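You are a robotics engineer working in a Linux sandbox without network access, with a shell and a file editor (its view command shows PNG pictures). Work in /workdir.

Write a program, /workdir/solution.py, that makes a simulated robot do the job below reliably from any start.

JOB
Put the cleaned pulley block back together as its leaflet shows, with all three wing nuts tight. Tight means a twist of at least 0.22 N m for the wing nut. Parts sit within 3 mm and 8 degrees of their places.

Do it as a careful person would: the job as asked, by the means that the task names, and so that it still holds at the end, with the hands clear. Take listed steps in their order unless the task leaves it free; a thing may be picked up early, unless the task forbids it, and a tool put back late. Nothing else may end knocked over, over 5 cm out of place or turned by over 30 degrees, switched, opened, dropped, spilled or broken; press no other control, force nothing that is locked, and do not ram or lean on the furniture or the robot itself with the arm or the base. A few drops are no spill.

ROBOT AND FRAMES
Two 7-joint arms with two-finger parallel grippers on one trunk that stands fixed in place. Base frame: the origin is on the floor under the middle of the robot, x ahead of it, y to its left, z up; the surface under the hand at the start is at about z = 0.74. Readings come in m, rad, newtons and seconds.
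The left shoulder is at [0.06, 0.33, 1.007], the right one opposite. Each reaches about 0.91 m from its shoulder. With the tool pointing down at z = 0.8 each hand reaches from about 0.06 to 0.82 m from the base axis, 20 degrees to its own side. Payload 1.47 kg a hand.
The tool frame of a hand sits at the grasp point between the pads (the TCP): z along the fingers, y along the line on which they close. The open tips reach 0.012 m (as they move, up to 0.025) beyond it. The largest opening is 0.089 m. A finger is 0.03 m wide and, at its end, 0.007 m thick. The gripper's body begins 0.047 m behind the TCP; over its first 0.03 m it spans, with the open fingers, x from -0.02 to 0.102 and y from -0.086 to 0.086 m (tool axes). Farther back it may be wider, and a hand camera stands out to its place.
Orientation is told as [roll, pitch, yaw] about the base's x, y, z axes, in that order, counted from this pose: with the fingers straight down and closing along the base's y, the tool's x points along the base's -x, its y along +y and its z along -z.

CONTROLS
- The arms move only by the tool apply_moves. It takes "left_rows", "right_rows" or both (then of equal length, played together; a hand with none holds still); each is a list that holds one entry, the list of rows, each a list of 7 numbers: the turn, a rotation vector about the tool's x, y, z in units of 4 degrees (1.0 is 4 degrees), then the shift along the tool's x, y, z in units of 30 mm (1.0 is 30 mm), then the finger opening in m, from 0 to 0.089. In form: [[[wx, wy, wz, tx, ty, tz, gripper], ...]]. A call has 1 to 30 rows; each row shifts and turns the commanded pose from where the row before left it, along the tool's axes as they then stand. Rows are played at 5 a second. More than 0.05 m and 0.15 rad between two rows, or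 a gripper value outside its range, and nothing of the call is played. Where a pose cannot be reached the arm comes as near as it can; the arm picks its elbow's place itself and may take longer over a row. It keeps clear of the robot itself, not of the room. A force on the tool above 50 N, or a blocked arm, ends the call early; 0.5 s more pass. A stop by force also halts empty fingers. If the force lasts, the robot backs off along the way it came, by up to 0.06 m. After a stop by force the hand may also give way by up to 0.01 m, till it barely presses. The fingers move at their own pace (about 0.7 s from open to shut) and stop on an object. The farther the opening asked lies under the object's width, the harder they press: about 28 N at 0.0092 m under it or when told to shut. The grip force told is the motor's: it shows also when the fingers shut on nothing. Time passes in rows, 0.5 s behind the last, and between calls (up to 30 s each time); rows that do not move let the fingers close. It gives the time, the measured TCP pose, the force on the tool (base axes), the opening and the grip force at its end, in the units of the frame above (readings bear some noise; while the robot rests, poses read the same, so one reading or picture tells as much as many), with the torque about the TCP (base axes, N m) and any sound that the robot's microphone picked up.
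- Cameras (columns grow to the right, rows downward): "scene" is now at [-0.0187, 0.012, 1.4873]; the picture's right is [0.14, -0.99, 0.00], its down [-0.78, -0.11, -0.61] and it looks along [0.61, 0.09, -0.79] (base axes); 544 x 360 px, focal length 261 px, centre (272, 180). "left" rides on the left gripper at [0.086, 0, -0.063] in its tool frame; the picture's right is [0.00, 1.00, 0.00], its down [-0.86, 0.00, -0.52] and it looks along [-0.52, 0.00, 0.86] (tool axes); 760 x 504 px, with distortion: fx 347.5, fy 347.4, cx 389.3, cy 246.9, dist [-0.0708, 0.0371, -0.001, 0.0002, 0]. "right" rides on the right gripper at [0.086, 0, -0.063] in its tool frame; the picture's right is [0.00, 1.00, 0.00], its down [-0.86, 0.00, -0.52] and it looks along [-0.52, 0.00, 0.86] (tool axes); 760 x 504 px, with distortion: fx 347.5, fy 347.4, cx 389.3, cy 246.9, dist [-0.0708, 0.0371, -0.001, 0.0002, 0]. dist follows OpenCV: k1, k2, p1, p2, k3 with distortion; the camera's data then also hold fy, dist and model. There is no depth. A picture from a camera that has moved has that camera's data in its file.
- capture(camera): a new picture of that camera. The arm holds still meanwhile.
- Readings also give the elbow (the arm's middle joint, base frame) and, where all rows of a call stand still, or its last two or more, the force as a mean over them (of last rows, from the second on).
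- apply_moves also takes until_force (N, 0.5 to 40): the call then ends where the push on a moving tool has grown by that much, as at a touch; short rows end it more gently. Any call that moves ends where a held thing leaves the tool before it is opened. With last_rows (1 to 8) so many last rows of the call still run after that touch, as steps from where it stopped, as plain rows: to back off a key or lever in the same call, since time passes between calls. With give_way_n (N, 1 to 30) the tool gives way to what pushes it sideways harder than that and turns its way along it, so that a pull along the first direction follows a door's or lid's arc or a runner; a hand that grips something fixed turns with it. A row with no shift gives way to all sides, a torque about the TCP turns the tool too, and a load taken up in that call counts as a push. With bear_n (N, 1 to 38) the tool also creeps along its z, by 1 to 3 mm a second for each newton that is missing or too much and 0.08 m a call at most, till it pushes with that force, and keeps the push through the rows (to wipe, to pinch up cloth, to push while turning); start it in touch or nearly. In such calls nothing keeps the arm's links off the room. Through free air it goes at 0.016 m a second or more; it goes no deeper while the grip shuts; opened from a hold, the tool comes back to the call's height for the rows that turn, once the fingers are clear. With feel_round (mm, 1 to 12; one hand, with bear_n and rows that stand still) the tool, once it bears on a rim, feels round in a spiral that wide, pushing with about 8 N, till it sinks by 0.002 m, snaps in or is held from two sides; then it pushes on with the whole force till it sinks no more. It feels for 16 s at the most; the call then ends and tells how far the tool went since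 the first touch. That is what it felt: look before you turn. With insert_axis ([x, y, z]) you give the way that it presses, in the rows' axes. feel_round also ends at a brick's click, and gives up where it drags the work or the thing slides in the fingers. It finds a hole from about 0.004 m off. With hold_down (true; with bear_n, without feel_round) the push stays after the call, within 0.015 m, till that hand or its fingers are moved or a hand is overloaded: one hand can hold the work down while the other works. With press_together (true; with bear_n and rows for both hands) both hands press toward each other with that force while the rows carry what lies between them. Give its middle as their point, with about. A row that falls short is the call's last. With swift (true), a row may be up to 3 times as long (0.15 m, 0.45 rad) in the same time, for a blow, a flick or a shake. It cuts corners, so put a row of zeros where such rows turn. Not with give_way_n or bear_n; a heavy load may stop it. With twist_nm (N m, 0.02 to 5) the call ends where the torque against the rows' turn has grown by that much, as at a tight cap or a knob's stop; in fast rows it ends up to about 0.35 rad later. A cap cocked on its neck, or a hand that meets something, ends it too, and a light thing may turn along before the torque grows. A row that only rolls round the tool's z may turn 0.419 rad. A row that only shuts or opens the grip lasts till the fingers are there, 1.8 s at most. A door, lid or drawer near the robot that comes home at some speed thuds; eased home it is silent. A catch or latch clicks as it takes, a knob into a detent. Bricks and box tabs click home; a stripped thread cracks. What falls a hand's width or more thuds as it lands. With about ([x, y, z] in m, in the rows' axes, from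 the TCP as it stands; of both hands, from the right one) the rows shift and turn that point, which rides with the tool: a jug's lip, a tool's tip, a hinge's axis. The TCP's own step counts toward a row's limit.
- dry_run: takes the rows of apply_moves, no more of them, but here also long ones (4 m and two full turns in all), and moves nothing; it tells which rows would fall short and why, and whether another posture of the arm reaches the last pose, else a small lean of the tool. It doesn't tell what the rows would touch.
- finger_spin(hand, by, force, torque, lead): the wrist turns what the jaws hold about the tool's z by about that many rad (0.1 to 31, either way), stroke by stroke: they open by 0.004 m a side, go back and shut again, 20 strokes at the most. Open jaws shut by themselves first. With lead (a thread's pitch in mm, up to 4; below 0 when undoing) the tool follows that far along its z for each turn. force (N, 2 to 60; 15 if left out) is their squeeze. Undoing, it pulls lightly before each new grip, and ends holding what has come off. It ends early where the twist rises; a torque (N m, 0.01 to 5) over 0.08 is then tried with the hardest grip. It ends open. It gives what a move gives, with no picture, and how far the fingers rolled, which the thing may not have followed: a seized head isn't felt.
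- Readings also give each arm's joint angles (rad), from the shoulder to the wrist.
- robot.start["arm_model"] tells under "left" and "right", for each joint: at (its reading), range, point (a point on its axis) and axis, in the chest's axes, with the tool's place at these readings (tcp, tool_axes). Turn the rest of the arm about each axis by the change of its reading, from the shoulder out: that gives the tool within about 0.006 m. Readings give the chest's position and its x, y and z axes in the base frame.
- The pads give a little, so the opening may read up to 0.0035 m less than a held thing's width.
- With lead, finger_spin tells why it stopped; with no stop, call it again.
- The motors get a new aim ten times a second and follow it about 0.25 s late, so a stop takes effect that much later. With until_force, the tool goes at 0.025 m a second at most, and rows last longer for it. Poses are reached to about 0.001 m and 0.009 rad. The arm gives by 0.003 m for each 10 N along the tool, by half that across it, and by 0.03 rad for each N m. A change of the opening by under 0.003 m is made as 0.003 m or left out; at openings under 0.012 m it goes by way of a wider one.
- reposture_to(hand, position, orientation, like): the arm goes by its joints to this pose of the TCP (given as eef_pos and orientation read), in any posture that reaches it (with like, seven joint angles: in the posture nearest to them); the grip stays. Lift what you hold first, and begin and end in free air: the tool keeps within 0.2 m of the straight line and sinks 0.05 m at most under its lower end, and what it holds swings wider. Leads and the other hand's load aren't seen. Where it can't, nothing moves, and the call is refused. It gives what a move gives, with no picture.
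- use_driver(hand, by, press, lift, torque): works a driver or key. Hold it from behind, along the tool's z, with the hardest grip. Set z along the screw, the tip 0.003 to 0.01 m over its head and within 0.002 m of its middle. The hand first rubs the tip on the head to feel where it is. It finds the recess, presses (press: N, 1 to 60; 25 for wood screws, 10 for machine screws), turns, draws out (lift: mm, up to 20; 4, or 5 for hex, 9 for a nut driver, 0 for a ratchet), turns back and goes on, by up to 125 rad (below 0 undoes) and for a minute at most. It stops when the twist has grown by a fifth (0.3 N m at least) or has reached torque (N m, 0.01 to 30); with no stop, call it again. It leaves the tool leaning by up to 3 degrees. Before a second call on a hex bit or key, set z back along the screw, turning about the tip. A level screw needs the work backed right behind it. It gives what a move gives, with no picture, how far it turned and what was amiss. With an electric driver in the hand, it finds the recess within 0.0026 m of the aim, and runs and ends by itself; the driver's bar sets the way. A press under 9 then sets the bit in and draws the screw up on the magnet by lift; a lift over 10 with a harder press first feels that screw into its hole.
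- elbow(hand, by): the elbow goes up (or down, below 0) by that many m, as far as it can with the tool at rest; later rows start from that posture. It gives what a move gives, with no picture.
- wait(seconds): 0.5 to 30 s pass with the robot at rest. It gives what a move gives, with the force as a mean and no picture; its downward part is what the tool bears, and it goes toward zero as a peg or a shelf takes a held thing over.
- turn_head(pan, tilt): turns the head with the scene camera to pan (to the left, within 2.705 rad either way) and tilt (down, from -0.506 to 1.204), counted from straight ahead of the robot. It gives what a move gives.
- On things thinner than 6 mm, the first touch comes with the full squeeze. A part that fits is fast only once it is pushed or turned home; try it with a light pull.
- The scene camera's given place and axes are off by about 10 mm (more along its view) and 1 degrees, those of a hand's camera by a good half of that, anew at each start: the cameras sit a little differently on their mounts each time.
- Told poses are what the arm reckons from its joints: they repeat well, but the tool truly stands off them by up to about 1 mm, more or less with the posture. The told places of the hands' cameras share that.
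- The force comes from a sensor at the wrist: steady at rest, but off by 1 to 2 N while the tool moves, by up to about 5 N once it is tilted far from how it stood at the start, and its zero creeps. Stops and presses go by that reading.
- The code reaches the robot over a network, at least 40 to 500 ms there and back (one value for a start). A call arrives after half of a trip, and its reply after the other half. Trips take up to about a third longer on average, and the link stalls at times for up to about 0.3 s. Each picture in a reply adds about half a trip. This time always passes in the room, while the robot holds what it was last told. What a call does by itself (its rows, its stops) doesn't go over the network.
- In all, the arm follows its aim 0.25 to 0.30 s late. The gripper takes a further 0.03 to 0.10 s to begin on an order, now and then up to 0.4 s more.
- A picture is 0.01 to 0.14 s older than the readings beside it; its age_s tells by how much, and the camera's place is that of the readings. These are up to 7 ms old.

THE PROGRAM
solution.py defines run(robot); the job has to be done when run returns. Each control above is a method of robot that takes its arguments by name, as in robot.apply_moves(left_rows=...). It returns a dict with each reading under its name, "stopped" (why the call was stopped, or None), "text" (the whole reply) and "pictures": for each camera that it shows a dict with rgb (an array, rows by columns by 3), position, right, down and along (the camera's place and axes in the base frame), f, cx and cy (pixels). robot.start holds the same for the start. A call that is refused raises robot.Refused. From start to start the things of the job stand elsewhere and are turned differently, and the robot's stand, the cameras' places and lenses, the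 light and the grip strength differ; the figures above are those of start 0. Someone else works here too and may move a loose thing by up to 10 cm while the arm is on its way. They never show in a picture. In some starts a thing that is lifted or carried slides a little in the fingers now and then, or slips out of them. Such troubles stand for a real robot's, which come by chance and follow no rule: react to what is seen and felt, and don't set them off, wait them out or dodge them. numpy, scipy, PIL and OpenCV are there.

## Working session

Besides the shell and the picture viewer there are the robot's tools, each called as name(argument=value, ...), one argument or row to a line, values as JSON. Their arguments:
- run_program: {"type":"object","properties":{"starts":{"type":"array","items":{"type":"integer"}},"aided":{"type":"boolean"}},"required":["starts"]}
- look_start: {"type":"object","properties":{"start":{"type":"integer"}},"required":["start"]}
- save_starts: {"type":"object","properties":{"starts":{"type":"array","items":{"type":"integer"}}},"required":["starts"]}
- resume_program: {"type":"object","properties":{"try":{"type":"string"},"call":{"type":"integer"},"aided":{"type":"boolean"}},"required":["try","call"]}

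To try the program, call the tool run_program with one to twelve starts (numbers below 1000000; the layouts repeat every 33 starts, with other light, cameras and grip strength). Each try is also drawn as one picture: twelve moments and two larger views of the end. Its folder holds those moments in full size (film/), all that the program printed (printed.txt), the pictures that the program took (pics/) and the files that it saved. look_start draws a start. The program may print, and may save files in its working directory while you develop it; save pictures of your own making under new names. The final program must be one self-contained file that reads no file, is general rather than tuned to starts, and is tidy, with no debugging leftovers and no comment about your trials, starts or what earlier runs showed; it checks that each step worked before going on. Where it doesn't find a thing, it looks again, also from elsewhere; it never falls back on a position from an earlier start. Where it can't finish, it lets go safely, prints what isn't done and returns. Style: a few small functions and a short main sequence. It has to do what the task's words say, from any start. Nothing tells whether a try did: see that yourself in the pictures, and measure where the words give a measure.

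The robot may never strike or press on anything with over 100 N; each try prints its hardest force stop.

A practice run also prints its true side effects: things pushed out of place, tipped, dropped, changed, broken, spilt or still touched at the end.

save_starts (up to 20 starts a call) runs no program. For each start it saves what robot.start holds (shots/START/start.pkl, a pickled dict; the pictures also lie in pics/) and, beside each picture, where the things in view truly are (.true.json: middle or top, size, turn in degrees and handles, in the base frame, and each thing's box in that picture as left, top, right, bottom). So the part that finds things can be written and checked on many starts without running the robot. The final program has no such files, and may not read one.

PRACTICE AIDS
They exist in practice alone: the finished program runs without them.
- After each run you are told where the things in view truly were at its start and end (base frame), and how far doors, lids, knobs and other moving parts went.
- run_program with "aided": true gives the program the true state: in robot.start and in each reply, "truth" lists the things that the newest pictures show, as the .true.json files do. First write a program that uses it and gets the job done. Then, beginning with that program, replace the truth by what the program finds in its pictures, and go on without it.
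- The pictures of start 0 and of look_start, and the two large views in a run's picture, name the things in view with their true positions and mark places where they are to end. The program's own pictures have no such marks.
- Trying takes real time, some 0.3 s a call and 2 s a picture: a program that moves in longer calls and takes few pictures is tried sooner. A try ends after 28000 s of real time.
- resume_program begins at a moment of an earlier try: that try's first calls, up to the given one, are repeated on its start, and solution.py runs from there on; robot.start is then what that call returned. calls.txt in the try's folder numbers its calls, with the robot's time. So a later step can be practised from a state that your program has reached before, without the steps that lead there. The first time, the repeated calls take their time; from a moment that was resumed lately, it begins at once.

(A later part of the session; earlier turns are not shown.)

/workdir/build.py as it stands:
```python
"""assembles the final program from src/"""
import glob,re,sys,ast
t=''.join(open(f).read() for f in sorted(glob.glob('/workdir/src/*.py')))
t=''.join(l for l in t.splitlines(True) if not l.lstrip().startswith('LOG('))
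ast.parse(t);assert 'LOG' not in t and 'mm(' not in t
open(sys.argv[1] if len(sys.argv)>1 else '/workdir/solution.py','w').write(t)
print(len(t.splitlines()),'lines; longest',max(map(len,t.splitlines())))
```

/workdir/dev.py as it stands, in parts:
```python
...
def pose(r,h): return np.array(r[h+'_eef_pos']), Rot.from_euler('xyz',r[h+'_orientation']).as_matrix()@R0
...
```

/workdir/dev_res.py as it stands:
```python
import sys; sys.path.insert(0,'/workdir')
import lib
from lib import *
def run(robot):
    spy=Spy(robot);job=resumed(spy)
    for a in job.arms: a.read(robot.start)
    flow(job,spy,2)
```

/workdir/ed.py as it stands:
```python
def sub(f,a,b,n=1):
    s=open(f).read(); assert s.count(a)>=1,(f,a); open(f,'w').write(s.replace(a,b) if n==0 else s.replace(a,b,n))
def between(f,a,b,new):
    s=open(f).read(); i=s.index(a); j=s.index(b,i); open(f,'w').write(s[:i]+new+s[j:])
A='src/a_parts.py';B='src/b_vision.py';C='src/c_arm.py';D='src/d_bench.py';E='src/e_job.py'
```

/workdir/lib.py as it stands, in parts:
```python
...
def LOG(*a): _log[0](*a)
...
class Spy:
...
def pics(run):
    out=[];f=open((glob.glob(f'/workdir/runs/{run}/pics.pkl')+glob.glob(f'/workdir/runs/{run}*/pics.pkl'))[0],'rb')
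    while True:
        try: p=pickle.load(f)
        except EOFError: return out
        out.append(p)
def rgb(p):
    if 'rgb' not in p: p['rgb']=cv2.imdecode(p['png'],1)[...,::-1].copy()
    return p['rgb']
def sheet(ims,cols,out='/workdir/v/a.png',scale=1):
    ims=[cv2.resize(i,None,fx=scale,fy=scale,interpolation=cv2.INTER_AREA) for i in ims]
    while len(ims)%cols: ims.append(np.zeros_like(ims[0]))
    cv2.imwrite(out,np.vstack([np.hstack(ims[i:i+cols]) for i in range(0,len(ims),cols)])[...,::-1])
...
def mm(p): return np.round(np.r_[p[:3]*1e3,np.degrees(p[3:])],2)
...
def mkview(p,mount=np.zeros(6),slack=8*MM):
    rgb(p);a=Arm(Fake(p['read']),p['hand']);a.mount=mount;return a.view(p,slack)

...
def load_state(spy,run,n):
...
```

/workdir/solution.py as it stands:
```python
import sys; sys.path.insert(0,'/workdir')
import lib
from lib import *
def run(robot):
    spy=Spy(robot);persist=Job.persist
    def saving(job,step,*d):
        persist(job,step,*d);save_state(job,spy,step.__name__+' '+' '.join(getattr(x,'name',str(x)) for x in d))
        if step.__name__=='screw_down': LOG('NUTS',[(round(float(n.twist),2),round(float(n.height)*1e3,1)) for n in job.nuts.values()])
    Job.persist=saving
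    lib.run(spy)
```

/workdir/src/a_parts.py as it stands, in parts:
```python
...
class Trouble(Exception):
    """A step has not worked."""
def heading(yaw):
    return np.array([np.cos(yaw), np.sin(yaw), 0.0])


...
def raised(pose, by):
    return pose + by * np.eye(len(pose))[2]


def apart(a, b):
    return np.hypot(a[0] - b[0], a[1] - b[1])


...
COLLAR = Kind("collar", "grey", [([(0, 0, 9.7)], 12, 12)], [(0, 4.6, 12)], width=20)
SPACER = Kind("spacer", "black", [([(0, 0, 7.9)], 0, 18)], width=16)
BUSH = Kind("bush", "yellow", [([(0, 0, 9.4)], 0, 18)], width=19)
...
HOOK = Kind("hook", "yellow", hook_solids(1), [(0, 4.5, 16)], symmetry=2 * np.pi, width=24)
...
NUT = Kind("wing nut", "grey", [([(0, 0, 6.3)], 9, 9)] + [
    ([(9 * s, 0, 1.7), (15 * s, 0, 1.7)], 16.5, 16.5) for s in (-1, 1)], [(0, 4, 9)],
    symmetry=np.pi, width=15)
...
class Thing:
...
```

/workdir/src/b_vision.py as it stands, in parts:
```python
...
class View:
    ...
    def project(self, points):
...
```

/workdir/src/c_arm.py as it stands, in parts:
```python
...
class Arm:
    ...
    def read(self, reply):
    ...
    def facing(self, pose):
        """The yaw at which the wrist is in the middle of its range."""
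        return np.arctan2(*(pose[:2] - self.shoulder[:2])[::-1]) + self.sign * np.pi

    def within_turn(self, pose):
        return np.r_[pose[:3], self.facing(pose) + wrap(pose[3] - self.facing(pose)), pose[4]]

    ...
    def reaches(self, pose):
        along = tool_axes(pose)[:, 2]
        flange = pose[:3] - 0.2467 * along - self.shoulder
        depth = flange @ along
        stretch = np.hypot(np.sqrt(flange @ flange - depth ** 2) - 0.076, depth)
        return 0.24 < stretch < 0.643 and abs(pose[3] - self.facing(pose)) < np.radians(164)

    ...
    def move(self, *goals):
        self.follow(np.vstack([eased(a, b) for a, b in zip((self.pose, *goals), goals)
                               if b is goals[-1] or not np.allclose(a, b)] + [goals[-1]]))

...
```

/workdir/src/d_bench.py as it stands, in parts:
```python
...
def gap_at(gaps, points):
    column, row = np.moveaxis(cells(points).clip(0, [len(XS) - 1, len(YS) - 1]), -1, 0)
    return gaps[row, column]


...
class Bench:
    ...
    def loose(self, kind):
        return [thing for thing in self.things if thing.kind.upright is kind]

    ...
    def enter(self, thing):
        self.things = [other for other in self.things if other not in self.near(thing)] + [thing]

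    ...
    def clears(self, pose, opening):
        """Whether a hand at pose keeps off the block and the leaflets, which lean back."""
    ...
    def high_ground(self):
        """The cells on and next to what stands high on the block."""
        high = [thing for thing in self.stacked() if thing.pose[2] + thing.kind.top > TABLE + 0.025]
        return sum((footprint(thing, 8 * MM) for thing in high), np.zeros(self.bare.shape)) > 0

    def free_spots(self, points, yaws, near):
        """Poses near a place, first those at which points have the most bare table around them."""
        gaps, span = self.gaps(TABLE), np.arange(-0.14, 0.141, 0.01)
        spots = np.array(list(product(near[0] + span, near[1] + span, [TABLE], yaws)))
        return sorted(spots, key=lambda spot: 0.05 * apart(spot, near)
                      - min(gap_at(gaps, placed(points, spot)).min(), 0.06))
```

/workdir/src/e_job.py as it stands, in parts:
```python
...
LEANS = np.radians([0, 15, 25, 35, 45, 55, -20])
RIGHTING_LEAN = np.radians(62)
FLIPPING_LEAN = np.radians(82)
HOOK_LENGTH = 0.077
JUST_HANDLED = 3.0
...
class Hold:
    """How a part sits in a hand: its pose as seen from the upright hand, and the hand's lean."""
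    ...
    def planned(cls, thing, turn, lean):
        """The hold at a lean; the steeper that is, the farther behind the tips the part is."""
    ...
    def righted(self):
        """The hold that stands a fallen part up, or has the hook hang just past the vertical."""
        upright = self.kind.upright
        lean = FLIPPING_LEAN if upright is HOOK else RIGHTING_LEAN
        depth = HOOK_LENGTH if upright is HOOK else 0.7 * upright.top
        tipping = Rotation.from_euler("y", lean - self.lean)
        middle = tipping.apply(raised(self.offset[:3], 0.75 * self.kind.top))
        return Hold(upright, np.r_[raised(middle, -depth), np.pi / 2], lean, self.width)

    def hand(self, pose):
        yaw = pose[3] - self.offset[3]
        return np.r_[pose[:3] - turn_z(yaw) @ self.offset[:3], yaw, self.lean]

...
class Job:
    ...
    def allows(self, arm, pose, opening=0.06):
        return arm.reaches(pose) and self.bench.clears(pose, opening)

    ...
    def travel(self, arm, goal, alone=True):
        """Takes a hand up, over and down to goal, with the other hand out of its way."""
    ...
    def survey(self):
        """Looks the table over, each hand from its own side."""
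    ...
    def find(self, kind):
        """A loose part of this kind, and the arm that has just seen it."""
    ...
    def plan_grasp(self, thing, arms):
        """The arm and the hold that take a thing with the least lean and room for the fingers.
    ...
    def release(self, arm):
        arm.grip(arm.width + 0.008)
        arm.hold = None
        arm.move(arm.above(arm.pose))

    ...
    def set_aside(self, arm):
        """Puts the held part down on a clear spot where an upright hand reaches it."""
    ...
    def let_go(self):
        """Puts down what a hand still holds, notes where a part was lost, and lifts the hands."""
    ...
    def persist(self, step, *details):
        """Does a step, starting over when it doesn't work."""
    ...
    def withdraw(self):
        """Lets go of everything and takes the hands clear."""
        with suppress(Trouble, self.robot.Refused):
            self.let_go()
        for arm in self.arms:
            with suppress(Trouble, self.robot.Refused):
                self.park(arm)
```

```bash
cd /workdir && cp solution.py /tmp/prev_solution.py && python build.py && ./lg 039_start341 | awk -F'[][]' '$2>=780 && $2<=830' | grep -v -e 'block ' -e stroke -e twist | sed -e 's/  */ /g' | cut -c1-120 | head -30; ./rng 039_start341 566 573 | cut -c1-170; python - <<'EOF'
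from lib import *
job=load_state(None,'039_start341',532);B=job.bench
print(mm(B.block),job.misses,[(t.kind.name,mm(t.pose)) for t in B.things])
t=min(B.loose(NUT),key=lambda t:apart(t.pose,(.498,.141)));t.pose=np.array([.49795,.14135,.74,np.radians(-33.42)])
print(job.plan_grasp(t,job.arms[:1])[1])
for turn in (0,np.pi):
  for lean in LEANS[:3]:
    h=Hold.planned(t,turn,lean);a=job.arms[0];hand=a.within_turn(h.hand(t.pose))
    print(mm(hand),a.reaches(hand),B.clears(hand,.031),B.clears(raised(hand,.035),.031),gap_at(B.tall_gaps,hand))
hg=B.high_ground();im=np.dstack([B.bare*255,(B.tall_gaps==0)*255,hg*255]).astype(np.uint8)
P=pics('039_start341');ims=[]
for n in (564,576,588,600):
    p=[p for p in P if p['n']==n][0];v=mkview(p,job.arms[0].mount);c=v.project(np.array([.466,.187,.745])).astype(int)
    ims.append(cv2.resize(rgb(p)[c[1]-45:c[1]+45,c[0]-45:c[0]+45],(360,360),interpolation=cv2.INTER_CUBIC))
sheet(ims,4)
EOF
```

```text
1418 lines; longest 100
[780] put down wing nut True [470.53 197.91 749.68 160.59]
[785] locate wing nut False 0.74 0.35 0.19 [469.39 190.26 740. -64.84] True
[785] locate wing nut True 0.74 0.78 0.72 [463.31 185.58 740. 61.8 ] True
[787] hover wing nut True left 0.0 0.0 0.62 [-1.8 -0.6 0. 3.11]
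[789] gripped 0.0337 [ 1.13 -0.41 -0.49 -0.04 0. ]
[793] put down wing nut True [469.33 205.82 749.7 160.68]
[798] locate wing nut False 0.74 0.33 0.22 [471.04 198.58 740. -47.8 ] True
[798] locate wing nut True 0.74 0.77 0.74 [466.6 192.17 740. 77.76] True
[800] hover wing nut True left 0.0 0.0 0.62 [-1.8 -0.6 0. 3.11]
[802] gripped 0.0337 [ 1.06 -0.04 -0.67 -0.06 0. ]
[803] TROUBLE the left arm has not got where it was sent
[807] locate wing nut False 0.74 0.24 0.15 [473.18 187.07 740. 73.57] True
[807] locate wing nut True 0.74 0.37 0.18 [473.84 185.43 740. -24.17] True
[809] locate wing nut False 0.74 0.26 0.22 [464.93 196.54 740. -1.07] True
[809] locate wing nut True 0.74 0.83 0.63 [467.63 195.99 740. 78.44] True
[809] search wing nut [463.31 175.55 740. ] [467.63 195.99 740. 78.44] 1
[811] locate wing nut False 0.74 0.3 0.28 [472.07 202.42 740. -37.41] True
[811] locate wing nut True 0.74 0.81 0.67 [467.51 195.51 740. 79.16] True
[813] hover wing nut True left 0.0 0.0 0.62 [0. 3. 0. 0.]
[815] gripped 0.0337 [ 0.48 0.04 -0.55 0.13 0. ]
[818] put down wing nut True [469.85 206.28 749.64 161.51]
[823] locate wing nut False 0.74 0.93 0.88 [473.62 216.15 740. -22.29] True
[823] locate wing nut True 0.74 0.34 0.26 [465.64 210.02 740. 37.69] True
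[825] hover wing nut False left 0.0 180.0 0.89 [ 0. -0.6 0. 0. ]
[827] gripped 0.0153 [ 0.2 -0.23 -0.3 -0.31 0.11]
[830] seat wing nut 4.5 True [-0.15 0.77 7. 0. -0.17] [ 0.1 -0.3 0.6]
[566] hover wing nut True left 0.0 0.0 0.64 [-1.8   0.    0.    3.11]
[567]  l 14 {'until_force': 6} [0.4632, 0.1886, 0.7632] [0.0, 0.1, 60.8] F [-1.6, 0.3, 5.2] w 0.0456 1.4 q [0.15, 0.26, 0.18, 2.41, -0.1, 0.48, -1.67] t 1249.8 
[568]  l 2  [0.4637, 0.1883, 0.7644] [0.0, 0.0, 60.7] F [-0.5, 0.4, 6.8] w 0.0337 27.9 q [0.15, 0.26, 0.18, 2.4, -0.1, 0.49, -1.67] t 1251.0 
[568] gripped 0.0337 [ 0.87 -0.11 -0.68  0.12  0.  ]
[569]  l 14  [0.475, 0.2143, 0.8585] [0.0, 0.1, 70.7] F [-0.1, 0.0, -0.1] w 0.0337 28.0 q [0.09, 0.03, 0.18, 2.34, -0.0, 0.77, -1.63] t 1254.5 
[570]  l 20  [0.4751, 0.2145, 0.7734] [-0.5, 62.0, 70.3] F [-0.2, 0.0, 0.1] w 0.0337 27.7 q [-0.25, 0.64, 0.1, 2.0, 0.87, 1.32, -2.66] t 1259.2 
[571]  l 9 {'until_force': 4} [0.475, 0.2147, 0.7649] [-0.5, 62.0, 70.3] F [0.2, 0.1, 1.0] w 0.0337 27.4 q [-0.26, 0.66, 0.11, 2.0, 0.87, 1.31, -2.68] t 1261.0 STOP5  cha
[571] put down wing nut True [470.12 197.81 749.95 160.76]
[572]  l 2  [0.475, 0.2147, 0.7648] [0.4, 62.2, 71.1] F [-0.1, -0.1, 0.4] w 0.0415 0.1 q [-0.26, 0.66, 0.11, 1.99, 0.87, 1.31, -2.67] t 1262.3 
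[573]  l 6  [0.4744, 0.2143, 0.8603] [0.2, 62.0, 71.1] F [-0.1, -0.1, 0.1] w 0.0415 0.1 q [-0.28, 0.43, 0.12, 2.05, 0.86, 1.44, -2.54] t 1264.2 

[437.8    6.54 740.    69.21] 0 [('wing nut', array([498.93, 140.63, 740.  , -33.97]))]
None
[497.95 141.35 767.   326.58   0.  ] False True True 0.32600613491159947
[497.81 141.44 768.98 326.58  15.  ] False True True 0.32600613491159947
[501.65 138.91 769.26 326.58  25.  ] False False True 0.322
[497.95 141.35 767.   146.58   0.  ] True True True 0.32600613491159947
[498.09 141.26 768.98 146.58  15.  ] True True True 0.32600613491159947
[494.25 143.79 769.26 146.58  25.  ] True True True 0.3300242415338607
```

View /workdir/v/a.png

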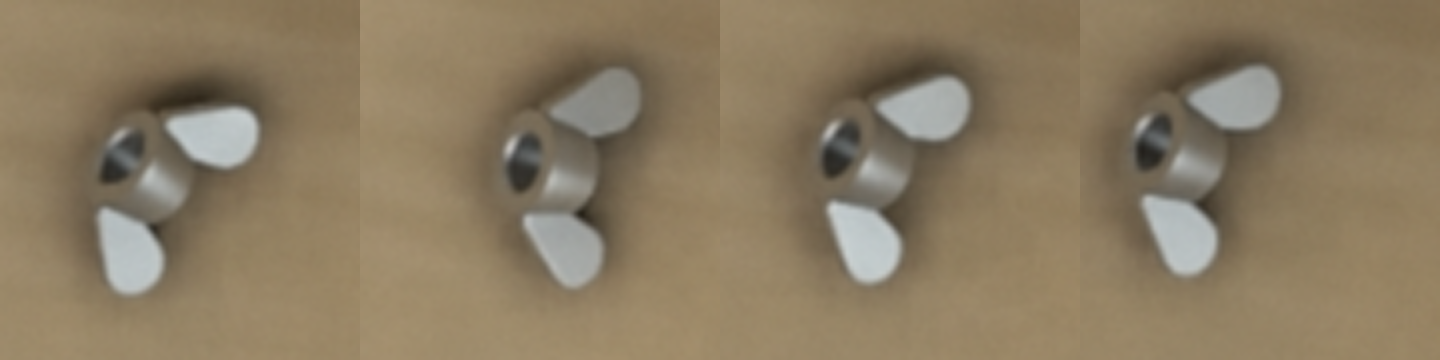

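run_program(
  starts=[400],
)

```text
start 400: the program ran to its end; ended at 1143 s after 576 calls; force stops 0; side effects: none; picture: runs/040_start400/film.png
truly, at the start (base frame, m): red pinned cheek plate middle [0.659, 0.122, 0.77], turned 82.0 degrees; grooved sheave middle [0.486, 0.238, 0.748], turned -81.0 degrees; brass bush middle [0.668, -0.067, 0.749], turned -88.0 degrees; tall black spacer middle [0.73, 0.216, 0.749], turned 161.0 degrees; short silver collar middle [0.442, -0.105, 0.746], turned -141.0 degrees; grooved sheave middle [0.494, 0.343, 0.748], turned -170.0 degrees; brass bush middle [0.707, 0.271, 0.749], turned 23.0 degrees; tall black spacer middle [0.557, -0.019, 0.749], turned -116.0 degrees; short silver collar middle [0.684, -0.109, 0.746], turned -145.0 degrees; yellow hook middle [0.648, 0.413, 0.748], turned -78.0 degrees; grey middle plate middle [0.694, -0.28, 0.756], turned -93.0 degrees; red cover plate middle [0.784, -0.273, 0.756], turned -93.0 degrees; wide washer middle [0.742, 0.107, 0.756], turned -75.0 degrees; wide washer middle [0.757, 0.054, 0.756], turned -75.0 degrees; wide washer middle [0.772, 0.001, 0.756], turned -75.0 degrees; wing nut middle [0.596, -0.131, 0.749], turned -163.0 degrees
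truly, at the end (base frame, m): red pinned cheek plate middle [0.433, 0.022, 0.77], turned 144.0 degrees; yellow hook middle [0.363, 0.075, 0.765], turned -36.0 degrees; grey middle plate middle [0.459, 0.003, 0.765], turned -36.0 degrees; red cover plate middle [0.434, 0.021, 0.787], turned 144.0 degrees; wide washer middle [0.389, 0.054, 0.791], turned -114.0 degrees; wide washer middle [0.434, 0.022, 0.791], turned -113.0 degrees; wide washer middle [0.478, -0.01, 0.791], turned 66.0 degrees; wing nut middle [0.389, 0.054, 0.801], turned 129.0 degrees; rusty size seventeen socket middle [0.565, -0.42, 0.754], turned -90.0 degrees; rusty size twenty-four socket middle [0.565, -0.485, 0.758], turned -90.0 degrees; rusty size fourteen socket middle [0.565, -0.55, 0.753], turned -90.0 degrees; rusty size nineteen socket middle [0.63, -0.42, 0.755], turned -90.0 degrees; rusty size twelve socket middle [0.63, -0.485, 0.752], turned -90.0 degrees; red banana plug middle [0.402, 0.658, 0.747], turned 176.0 degrees; red banana plug middle [0.435, 0.666, 0.747], turned 176.0 degrees; black banana plug middle [0.369, 0.661, 0.747], turned 176.0 degrees
The pulley block is together and its three wing nuts are tight.
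```

```bash
cd /workdir && cat > dev_nut.py <<'EOF'
import sys; sys.path.insert(0,'/workdir')
import lib
from lib import *
def run(robot):
    spy=Spy(robot);job=Job(spy);B=job.bench
    job.survey();job.persist(job.set_up_block)
    def topple():
        for _ in range(5):
            arm,thing=job.find(NUT)
            if thing.kind.fallen: return arm,thing
            arm,hold=job.plan_grasp(thing,[arm]);job.pick(arm,thing,hold)
            line=np.outer([0,.05,-.05],[1,0,0]);spot=B.free_spots(line,[0,np.pi/2],np.array([.47,.2*arm.sign]))[0]
            yaw=arm.facing(spot)-arm.sign*np.pi/2
            job.travel(arm,np.r_[spot[:2],0.775,yaw,np.radians(60)]);job.release(arm)
            B.enter(Thing(NUT,np.r_[spot[:2]-0.02*heading(yaw)[:2],TABLE,0],JUST_HANDLED));arm.move(np.r_[arm.pose[:4],0])
        raise Trouble('no topple')
    def trial(pick,lean):
        arm,thing=topple()
        lib.RIGHTING_LEAN=np.radians(lean)
        hold=Hold.planned(thing,0,np.radians(pick))
        ok=[a for a in (arm,) if job.allows(a,a.within_turn(hold.hand(thing.pose)),0.05)]
        if not ok:
            LOG('RESULT not allowed');arm,hold=job.plan_grasp(thing,[arm]);job.pick(arm,thing,hold);job.set_aside(arm);return
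        job.pick(arm,thing,hold);arm.hold=hold.righted();job.set_aside(arm)
        arm,thing=job.find(NUT);LOG('RESULT',pick,lean,'fallen' if thing.kind.fallen else 'UP')
    for pick,lean in [(0,62),(-20,62),(0,70),(-10,66)]*2:
        try: job.let_go();trial(pick,lean)
        except Trouble as t: LOG('RESULT',pick,lean,'trouble',t)
    job.withdraw()
EOF
cp dev_nut.py solution.py
```

```text
(no output)
```

run_program(
  starts=[341,317,332],
)

```text
start 341: the program ran to its end; ended at 710 s after 296 calls; force stops 0; side effects: none; picture: runs/041_start341/film.png
truly, at the start (base frame, m): red pinned cheek plate middle [0.621, 0.411, 0.77], turned -85.0 degrees; grooved sheave middle [0.707, 0.537, 0.748], turned 68.0 degrees; brass bush middle [0.754, 0.374, 0.749], turned -109.0 degrees; tall black spacer middle [0.617, 0.532, 0.749], turned 105.0 degrees; short silver collar middle [0.649, 0.106, 0.746], turned 60.0 degrees; grooved sheave middle [0.498, 0.475, 0.748], turned -66.0 degrees; brass bush middle [0.697, 0.401, 0.749], turned -155.0 degrees; tall black spacer middle [0.649, 0.184, 0.749], turned -98.0 degrees; short silver collar middle [0.569, 0.104, 0.746], turned -63.0 degrees; yellow hook middle [0.461, 0.371, 0.748], turned -155.0 degrees; grey middle plate middle [0.641, -0.117, 0.756], turned -76.0 degrees; red cover plate middle [0.725, -0.082, 0.756], turned -76.0 degrees; wide washer middle [0.739, 0.243, 0.756], turned -107.0 degrees; wide washer middle [0.723, 0.191, 0.756], turned -107.0 degrees; wide washer middle [0.707, 0.138, 0.756], turned -107.0 degrees; wing nut middle [0.542, -0.01, 0.749], turned -123.0 degrees
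truly, at the end (base frame, m): red pinned cheek plate middle [0.44, 0.004, 0.77], turned 90.0 degrees; grooved sheave middle [0.707, 0.537, 0.748], turned 68.0 degrees; short silver collar middle [0.649, 0.106, 0.746], turned 60.0 degrees; grooved sheave middle [0.498, 0.475, 0.748], turned -66.0 degrees; short silver collar middle [0.569, 0.104, 0.746], turned -63.0 degrees; yellow hook middle [0.461, 0.371, 0.748], turned -155.0 degrees; grey middle plate middle [0.641, -0.117, 0.756], turned -76.0 degrees; red cover plate middle [0.725, -0.082, 0.756], turned -76.0 degrees; wing nut middle [0.466, -0.141, 0.747], turned -63.0 degrees; wing nut middle [0.498, 0.142, 0.749], turned 146.0 degrees; rusty size fourteen socket middle [0.565, -0.4, 0.753], turned -90.0 degrees; rusty size twenty-four socket middle [0.565, -0.335, 0.758], turned -90.0 degrees; rusty size twenty-two socket middle [0.63, -0.4, 0.756], turned -90.0 degrees; rusty size seventeen socket middle [0.565, -0.27, 0.754], turned -90.0 degrees; white rack base middle [0.62, -0.55, 0.792], turned -90.0 degrees; rusty size twelve socket middle [0.63, -0.335, 0.752], turned -90.0 degrees

start 317: the program ran to its end; ended at 1059 s after 402 calls; force stops 0; side effects: none; picture: runs/041_start317/film.png
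truly, at the start (base frame, m): red pinned cheek plate middle [0.362, 0.092, 0.77], turned 178.0 degrees; grooved sheave middle [0.424, 0.207, 0.748], turned -167.0 degrees; brass bush middle [0.494, 0.203, 0.749], turned -144.0 degrees; tall black spacer middle [0.69, 0.104, 0.749], turned 9.0 degrees; short silver collar middle [0.496, 0.091, 0.746], turned -104.0 degrees; grooved sheave middle [0.543, 0.321, 0.748], turned -178.0 degrees; brass bush middle [0.373, 0.32, 0.749], turned 56.0 degrees; tall black spacer middle [0.62, 0.133, 0.749], turned -102.0 degrees; short silver collar middle [0.681, 0.023, 0.746], turned -50.0 degrees; yellow hook middle [0.724, 0.397, 0.748], turned 75.0 degrees; grey middle plate middle [0.683, -0.208, 0.756], turned -92.0 degrees; red cover plate middle [0.774, -0.198, 0.756], turned -92.0 degrees; wide washer middle [0.583, 0.075, 0.756], turned -99.0 degrees; wide washer middle [0.574, 0.021, 0.756], turned -99.0 degrees; wide washer middle [0.566, -0.033, 0.756], turned -99.0 degrees; wing nut middle [0.449, -0.074, 0.749], turned -28.0 degrees
truly, at the end (base frame, m): red pinned cheek plate middle [0.407, 0.0, 0.77], turned -180.0 degrees; grooved sheave middle [0.424, 0.207, 0.748], turned -167.0 degrees; short silver collar middle [0.496, 0.091, 0.746], turned -104.0 degrees; grooved sheave middle [0.543, 0.321, 0.748], turned -178.0 degrees; tall black spacer middle [0.62, 0.133, 0.749], turned -102.0 degrees; yellow hook middle [0.724, 0.397, 0.748], turned 75.0 degrees; grey middle plate middle [0.683, -0.208, 0.756], turned -92.0 degrees; red cover plate middle [0.774, -0.198, 0.756], turned -92.0 degrees; wide washer middle [0.583, 0.075, 0.756], turned -99.0 degrees; wide washer middle [0.574, 0.021, 0.756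], turned -99.0 degrees; wide washer middle [0.566, -0.033, 0.756], turned -99.0 degrees; wing nut middle [0.449, -0.074, 0.749], turned -28.0 degrees; wing nut middle [0.387, -0.12, 0.749], turned 105.0 degrees; wing nut middle [0.472, -0.154, 0.749], turned 42.0 degrees; rusty size twenty-four socket middle [0.515, -0.435, 0.758], turned -90.0 degrees; rusty size fourteen socket middle [0.515, -0.5, 0.753], turned -90.0 degrees

start 332: the program ran to its end; ended at 946 s after 389 calls; force stops 0; side effects: none; picture: runs/041_start332/film.png
truly, at the start (base frame, m): red pinned cheek plate middle [0.488, 0.161, 0.77], turned -120.0 degrees; grooved sheave middle [0.486, 0.343, 0.748], turned -115.0 degrees; brass bush middle [0.604, 0.143, 0.749], turned -7.0 degrees; tall black spacer middle [0.589, 0.031, 0.749], turned 167.0 degrees; short silver collar middle [0.441, -0.127, 0.746], turned 70.0 degrees; grooved sheave middle [0.576, 0.487, 0.748], turned 54.0 degrees; brass bush middle [0.652, 0.263, 0.749], turned 133.0 degrees; tall black spacer middle [0.694, 0.268, 0.749], turned 84.0 degrees; short silver collar middle [0.741, 0.269, 0.746], turned -2.0 degrees; yellow hook middle [0.682, 0.438, 0.748], turned 102.0 degrees; grey middle plate middle [0.68, -0.182, 0.756], turned -85.0 degrees; red cover plate middle [0.769, -0.161, 0.756], turned -85.0 degrees; wide washer middle [0.734, 0.163, 0.756], turned -116.0 degrees; wide washer middle [0.71, 0.114, 0.756], turned -116.0 degrees; wide washer middle [0.685, 0.065, 0.756], turned -116.0 degrees; wing nut middle [0.645, -0.055, 0.749], turned 156.0 degrees
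truly, at the end (base frame, m): red pinned cheek plate middle [0.489, 0.0, 0.77], turned 90.0 degrees; grooved sheave middle [0.486, 0.343, 0.748], turned -115.0 degrees; brass bush middle [0.604, 0.143, 0.749], turned -7.0 degrees; tall black spacer middle [0.589, 0.031, 0.749], turned 167.0 degrees; short silver collar middle [0.441, -0.127, 0.746], turned 70.0 degrees; grooved sheave middle [0.576, 0.487, 0.748], turned 54.0 degrees; yellow hook middle [0.682, 0.438, 0.748], turned 102.0 degrees; grey middle plate middle [0.68, -0.182, 0.756], turned -85.0 degrees; red cover plate middle [0.769, -0.161, 0.756], turned -85.0 degrees; wide washer middle [0.71, 0.114, 0.756], turned -116.0 degrees; wide washer middle [0.685, 0.065, 0.756], turned -116.0 degrees; wing nut middle [0.645, -0.055, 0.749], turned 156.0 degrees; wing nut middle [0.515, -0.171, 0.747], turned -62.0 degrees; wing nut middle [0.56, -0.084, 0.749], turned -66.0 degrees; rusty size fourteen socket middle [0.565, -0.45, 0.753], turned -90.0 degrees; rusty size twenty-four socket middle [0.565, -0.385, 0.758], turned -90.0 degrees
```

```bash
cd /workdir; for s in 341 317 332; do echo == $s; ./lg 041_start$s | grep -e RESULT -e 'put down wing' -e gripped | sed -e 's/  */ /g' | cut -c1-90 | grep -B2 RESULT | grep -v '^--' | awk '{printf "%s | ", $0} /RESULT/{print ""}' | sed -e 's/put down wing nut//' | cut -c1-170; done
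```

```text
== 341
[110] gripped 0.0333 [ 0.18 -0.21 0.68 0.11 0.17] | [113]  True [ 470.26 -129.53 749.07 26.93] | [118] RESULT 0 62 UP | 
[124] gripped 0.0153 [ 0.11 -0.82 -1.01 -0.1 0. ] | [134] gripped 0.0153 [-0.14 0.46 0.19 -0.15 0. ] | [145] RESULT not allowed | 
[152] gripped 0.0333 [ 1.14 0.1 -0.49 0.05 0.23] | [153] RESULT -20 62 trouble the right arm has not got where it was sent | 
[161] gripped 0.0333 [-0.02 0.87 -0.5 -0.13 0. ] | [164]  True [ 469.66 -130.31 749.96 27.09] | [169] RESULT 0 70 UP | 
[175] gripped 0.0153 [ 0.5 -0.38 0.25 0.11 0.17] | [186] gripped 0.0153 [-0.51 -0.42 -0.51 -0.17 0.06] | [196] RESULT not allowed | 
[210] gripped 0.0333 [ 0.34 0.24 -0.51 -0.04 0.11] | [213]  True [ 469.8 -129.5 749.08 27.09] | [218] RESULT 0 62 UP | 
[224] gripped 0.0153 [-0.24 0.06 -0.34 0.35 0.11] | [234] RESULT not allowed | 
[241] gripped 0.0333 [ 1.42 0.53 -0.32 0.03 0. ] | [242] RESULT -20 62 trouble the right arm has not got where it was sent | 
[251] gripped 0.0333 [ 0.41 0.22 0.56 -0.07 0.11] | [254]  True [ 470.31 -130.08 749.99 27.06] | [259] RESULT 0 70 UP | 
[265] gripped 0.0153 [ 0.15 -0.22 0.08 -0.15 0. ] | [276] gripped 0.0153 [-1.03 0.02 -0.22 0.27 0.23] | [286] RESULT not allowed | 
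== 317
[120] gripped 0.0152 [ 0.18 0.15 -0.63 -0.04 -0.11] | [130] gripped 0.0152 [ 0.03 0.55 -0.43 0.07 -0.11] | [134] RESULT 0 62 trouble no topple | 
[171] gripped 0.0152 [ 0.44 0.35 0.11 -0. 0.11] | [181] gripped 0.0152 [-0.25 0.01 -0.27 -0.08 -0.17] | [185] RESULT -20 62 trouble no topple | 
[222] gripped 0.0152 [ 0.11 -0.45 0.37 0.07 0.11] | [232] gripped 0.0152 [ 0.06 0.55 -0.27 0.07 -0.11] | [236] RESULT 0 70 trouble no topple | 
[253] gripped 0.0152 [ 0.17 -0.05 0.18 -0.02 0.11] | [263] gripped 0.0152 [-0.64 0.35 0.35 -0.03 -0. ] | [273] RESULT not allowed | 
[290] gripped 0.0331 [ 0.83 0.42 -0.21 -0.04 0.11] | [293]  True [ 469.99 -150.77 748.89 27.3 ] | [298] RESULT 0 62 UP | 
[335] gripped 0.0152 [-0.12 -0.02 -0.63 0.06 -0. ] | [345] gripped 0.0152 [ 0.53 0.6 0.04 -0.12 -0. ] | [349] RESULT -20 62 trouble no topple | 
[364] gripped 0.0335 [-0.03 0.05 0.26 0.01 0.23] | [367]  True [ 469.36 -150.07 750.48 27.21] | [372] RESULT 0 70 UP | 
[393] gripped 0.0331 [0.24 1.15 0.32 0.34 0.2 ] | [396]  True [ 469.85 -150.49 753.65 27.28] | [401] RESULT -10 66 UP | 
== 332
[122] gripped 0.0332 [ 0.72 -0.47 0.95 0.11 -0.11] | [125]  True [ 520.21 -160. 749.23 27.24] | [130] RESULT 0 62 UP | 
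[146] gripped 0.0152 [ 0.56 0.43 -0.46 0.18 0.06] | [156] gripped 0.0152 [ 0.24 -0.15 0.12 -0.05 -0.11] | [166] RESULT not allowed | 
[181] gripped 0.0332 [ 0.46 0.36 0.28 -0.06 0.17] | [184]  True [ 520.08 -160.45 750.39 27.42] | [189] RESULT 0 70 UP | 
[225] gripped 0.0152 [ 0.1 0.31 0.06 0.12 -0. ] | [235] gripped 0.0152 [-0.45 0.28 -0.01 -0.03 0. ] | [239] RESULT -10 66 trouble no topple | 
[276] gripped 0.0152 [ 0.32 -0.06 -0.92 0.07 -0.11] | [286] gripped 0.0152 [-0.17 -0.6 -0.74 -0.01 0. ] | [290] RESULT 0 62 trouble no topple | 
[317] gripped 0.0152 [0.09 0.26 0.3 0.04 0. ] | [327] gripped 0.0152 [-0.25 -0.7 -0.08 0.04 -0. ] | [337] RESULT not allowed | 
[355] gripped 0.0332 [-0.02 0.12 0.56 0.13 0.11] | [358]  True [ 519.98 -159.91 750.58 26.96] | [363] RESULT 0 70 UP | 
[369] gripped 0.0152 [-0.49 0.28 -0.87 0.07 0.11] | [380] RESULT not allowed | 
```

```bash
cd /workdir && python - <<'EOF'
from ed import *
sub(E,'''RIGHTING_LEAN = np.radians(62)
FLIPPING_LEAN = np.radians(82)
''','''RIGHTING_DEGREES = {COLLAR: 62, SPACER: 62, BUSH: 62, NUT: 70, HOOK: 82}
''')
sub(E,'''        lean = FLIPPING_LEAN if upright is HOOK else RIGHTING_LEAN
''','''        lean = np.radians(RIGHTING_DEGREES[upright])
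''')
EOF
sed -i 's/flow(job,spy,2)/flow(job,spy,1)/' dev_res.py; cp dev_res.py solution.py; grep -n RIGHTING src/*.py
```

```text
src/e_job.py:8:RIGHTING_DEGREES = {COLLAR: 62, SPACER: 62, BUSH: 62, NUT: 70, HOOK: 82}
src/e_job.py:65:        lean = np.radians(RIGHTING_DEGREES[upright])
```

resume_program(
  try="039_start341",
  call=532,
)

```text
start 341: the program ran to its end; ended at 1273 s after 47 calls; force stops 0; side effects: none; picture: runs/042_start341/film.png
truly, at the start (base frame, m): red pinned cheek plate middle [0.621, 0.411, 0.77], turned -85.0 degrees; grooved sheave middle [0.707, 0.537, 0.748], turned 68.0 degrees; brass bush middle [0.754, 0.374, 0.749], turned -109.0 degrees; tall black spacer middle [0.617, 0.532, 0.749], turned 105.0 degrees; short silver collar middle [0.649, 0.106, 0.746], turned 60.0 degrees; grooved sheave middle [0.498, 0.475, 0.748], turned -66.0 degrees; brass bush middle [0.697, 0.401, 0.749], turned -155.0 degrees; tall black spacer middle [0.649, 0.184, 0.749], turned -98.0 degrees; short silver collar middle [0.569, 0.104, 0.746], turned -63.0 degrees; yellow hook middle [0.461, 0.371, 0.748], turned -155.0 degrees; grey middle plate middle [0.641, -0.117, 0.756], turned -76.0 degrees; red cover plate middle [0.725, -0.082, 0.756], turned -76.0 degrees; wide washer middle [0.739, 0.243, 0.756], turned -107.0 degrees; wide washer middle [0.723, 0.191, 0.756], turned -107.0 degrees; wide washer middle [0.707, 0.138, 0.756], turned -107.0 degrees; wing nut middle [0.542, -0.01, 0.749], turned -123.0 degrees
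truly, at the end (base frame, m): red pinned cheek plate middle [0.437, 0.007, 0.77], turned 69.0 degrees; short silver collar middle [0.456, 0.058, 0.751], turned -143.0 degrees; yellow hook middle [0.47, 0.088, 0.765], turned -112.0 degrees; grey middle plate middle [0.425, -0.023, 0.765], turned -112.0 degrees; red cover plate middle [0.436, 0.006, 0.787], turned -111.0 degrees; wing nut middle [0.417, -0.045, 0.808], turned -132.0 degrees; rusty size fourteen socket middle [0.565, -0.4, 0.753], turned -90.0 degrees; rusty size twenty-four socket middle [0.565, -0.335, 0.758], turned -90.0 degrees; rusty size twenty-two socket middle [0.63, -0.4, 0.756], turned -90.0 degrees; rusty size seventeen socket middle [0.565, -0.27, 0.754], turned -90.0 degrees; white rack base middle [0.62, -0.55, 0.792], turned -90.0 degrees; rusty size twelve socket middle [0.63, -0.335, 0.752], turned -90.0 degrees; rusty size nineteen socket middle [0.63, -0.27, 0.755], turned -90.0 degrees; long grey tube middle [0.71, -0.42, 0.762], turned -90.0 degrees; short black collar middle [0.71, -0.355, 0.747], turned -90.0 degrees; orange lifting handle middle [0.74, -0.5, 0.757], turned -90.0 degrees
done 19
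```

```bash
cd /workdir; ./lg 042 | grep -v -e 'block ' | sed 's/  */ /g' | cut -c1-120
```

```text
[532] resumed /workdir/runs/039_start341/log.txt 532
[534] locate wing nut False 0.74 0.94 0.91 [497.96 141.1 740. -33.53] True
[534] locate wing nut True 0.74 0.34 0.28 [496.13 132.4 740. 81.41] True
[536] drag [45. 0.] [ 0.21 0. 17.32 -0.18 0.11] [-0.1 -0.1 0.3]
[537] dragged None [52.71 52.7 -0.68 -0.07 0.11] [-2.6 -1.1 4.8]
[543] locate wing nut False 0.74 0.13 0.0 [561.11 207.9 740. 58.67] True
[543] locate wing nut True 0.74 0.13 0.0 [ 563.51 206.1 740. -152.27] True
[545] locate wing nut False 0.74 0.29 0.18 [509.57 157.77 740. 90.96] True
[545] locate wing nut True 0.74 0.72 0.62 [ 516.73 160.6 740. -134.15] True
[545] search wing nut [552.71 194.7 740. ] [ 516.73 160.6 740. -134.15] 1
[547] locate wing nut False 0.74 0.31 0.21 [513.22 152.81 740. -14.81] True
[547] locate wing nut True 0.74 0.74 0.67 [ 516.33 160.25 740. -134.51] True
[552] hover wing nut True left 0.0 0.0 0.62 [ 0. -0.6 0. 3.11]
[554] gripped 0.0337 [-0.11 -0.57 -0.38 -0.48 0.11]
[558] put down wing nut True [469.98 199.18 750.76 157.35]
[563] locate wing nut False 0.74 0.95 0.9 [475.77 211.45 740. -23.61] True
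[563] locate wing nut True 0.74 0.32 0.24 [469.06 205.76 740. 39.2 ] True
[568] hover wing nut False left 0.0 180.0 0.89 [ 0. -0.6 0. 0. ]
[570] gripped 0.0153 [-0.28 -1.18 1.08 -0.2 0.17]
[573] seat wing nut 4.5 True [ 0.12 -0.78 7. 0.05 0. ] [ 0.1 -0.1 0.7]
[574] started None [418.99 -45.54 826.38 43.32 -0.17] [0.5 1.1 3.7] [ 0.09 -0.05 0.06]
[578] STATE nut t 1268.8
```

```bash
cd /workdir && cp -r src src_042 && python build.py && python -c "import solution" && grep -n -i -e 'open(' -e 'print' -e 'truth' -e 'pickle' -e 'import' -e '#' solution.py | cut -c1-150 && python - <<'EOF'
import ast
t=ast.parse(open('/workdir/solution.py').read())
# blocks left empty or trivial by stripping the log lines
import re
s=open('/workdir/solution.py').read()
print(re.findall(r'\n\n\n\n',s), [l for l in s.splitlines() if l.rstrip()!=l][:3])
EOF
sed -n '/^def run/,$p' solution.py; cp solution.py final_043.py
```

```text
1417 lines; longest 100
6:from contextlib import suppress
7:from copy import copy
8:from dataclasses import dataclass
9:from itertools import combinations, product
11:import cv2
12:import numpy as np
13:from numpy.lib.stride_tricks import sliding_window_view
14:from scipy.ndimage import binary_fill_holes, distance_transform_edt, label, map_coordinates
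15:from scipy.optimize import least_squares
16:from scipy.spatial.transform import Rotation
56:# ---------------------------------------------------------------- the parts
167:# ---------------------------------------------------------------- seeing
382:# ---------------------------------------------------------------- the arms
583:# ---------------------------------------------------------------- the bench
628:def footprint(thing, margin):
690:        self.things = [thing for thing in self.things if not wood[footprint(thing, 0)].all()]
721:        if kind is SPACER:  # shadows and bores are dark as well
722:            shows &= (grey > 0.15) & ~np.any([footprint(thing, 0) for thing in self.things], axis=0)
750:        self.bare |= footprint(thing, 8 * MM)
769:            free |= footprint(thing, 0.014)
772:                free &= ~footprint(thing, 0)
778:        return sum((footprint(thing, 8 * MM) for thing in high), np.zeros(self.bare.shape)) > 0
788:# ---------------------------------------------------------------- the job
802:LEAFLET = [  # part, its pin, height of its underside over the table in mm
885:    # getting about
919:    # looking
1042:    # picking up and putting down
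1184:                self.drag_free(arm, kind, footprint(thing, 0))
1207:    # putting together
1315:    # the nuts
1414:        print("The pulley block is together and its three wing nuts are tight.")
1416:        print(f"Stopped: {trouble}. Not done: {'; '.join(step[0] for step in steps)}.")
[] []
def run(robot):
    job = Job(robot)
    steps = [("look the table over", job.survey), ("set up the cheek plate", job.set_up_block)]
    steps += [(f"put on the {entry[0].name}", job.fit, *entry) for entry in LEAFLET]
    for pin, name in PIN_NAMES.items():
        steps += [(f"start the wing nut on the {name} pin", job.start_nut, pin),
                  (f"tighten the wing nut on the {name} pin", job.screw_down, pin)]
    steps += [(f"retighten the wing nut on the {name} pin", job.screw_down, pin)
              for pin, name in PIN_NAMES.items()]
    try:
        while steps:
            job.persist(*steps[0][1:])
            steps.pop(0)
        print("The pulley block is together and its three wing nuts are tight.")
    except (Trouble, robot.Refused) as trouble:
        print(f"Stopped: {trouble}. Not done: {'; '.join(step[0] for step in steps)}.")
    job.withdraw()
```

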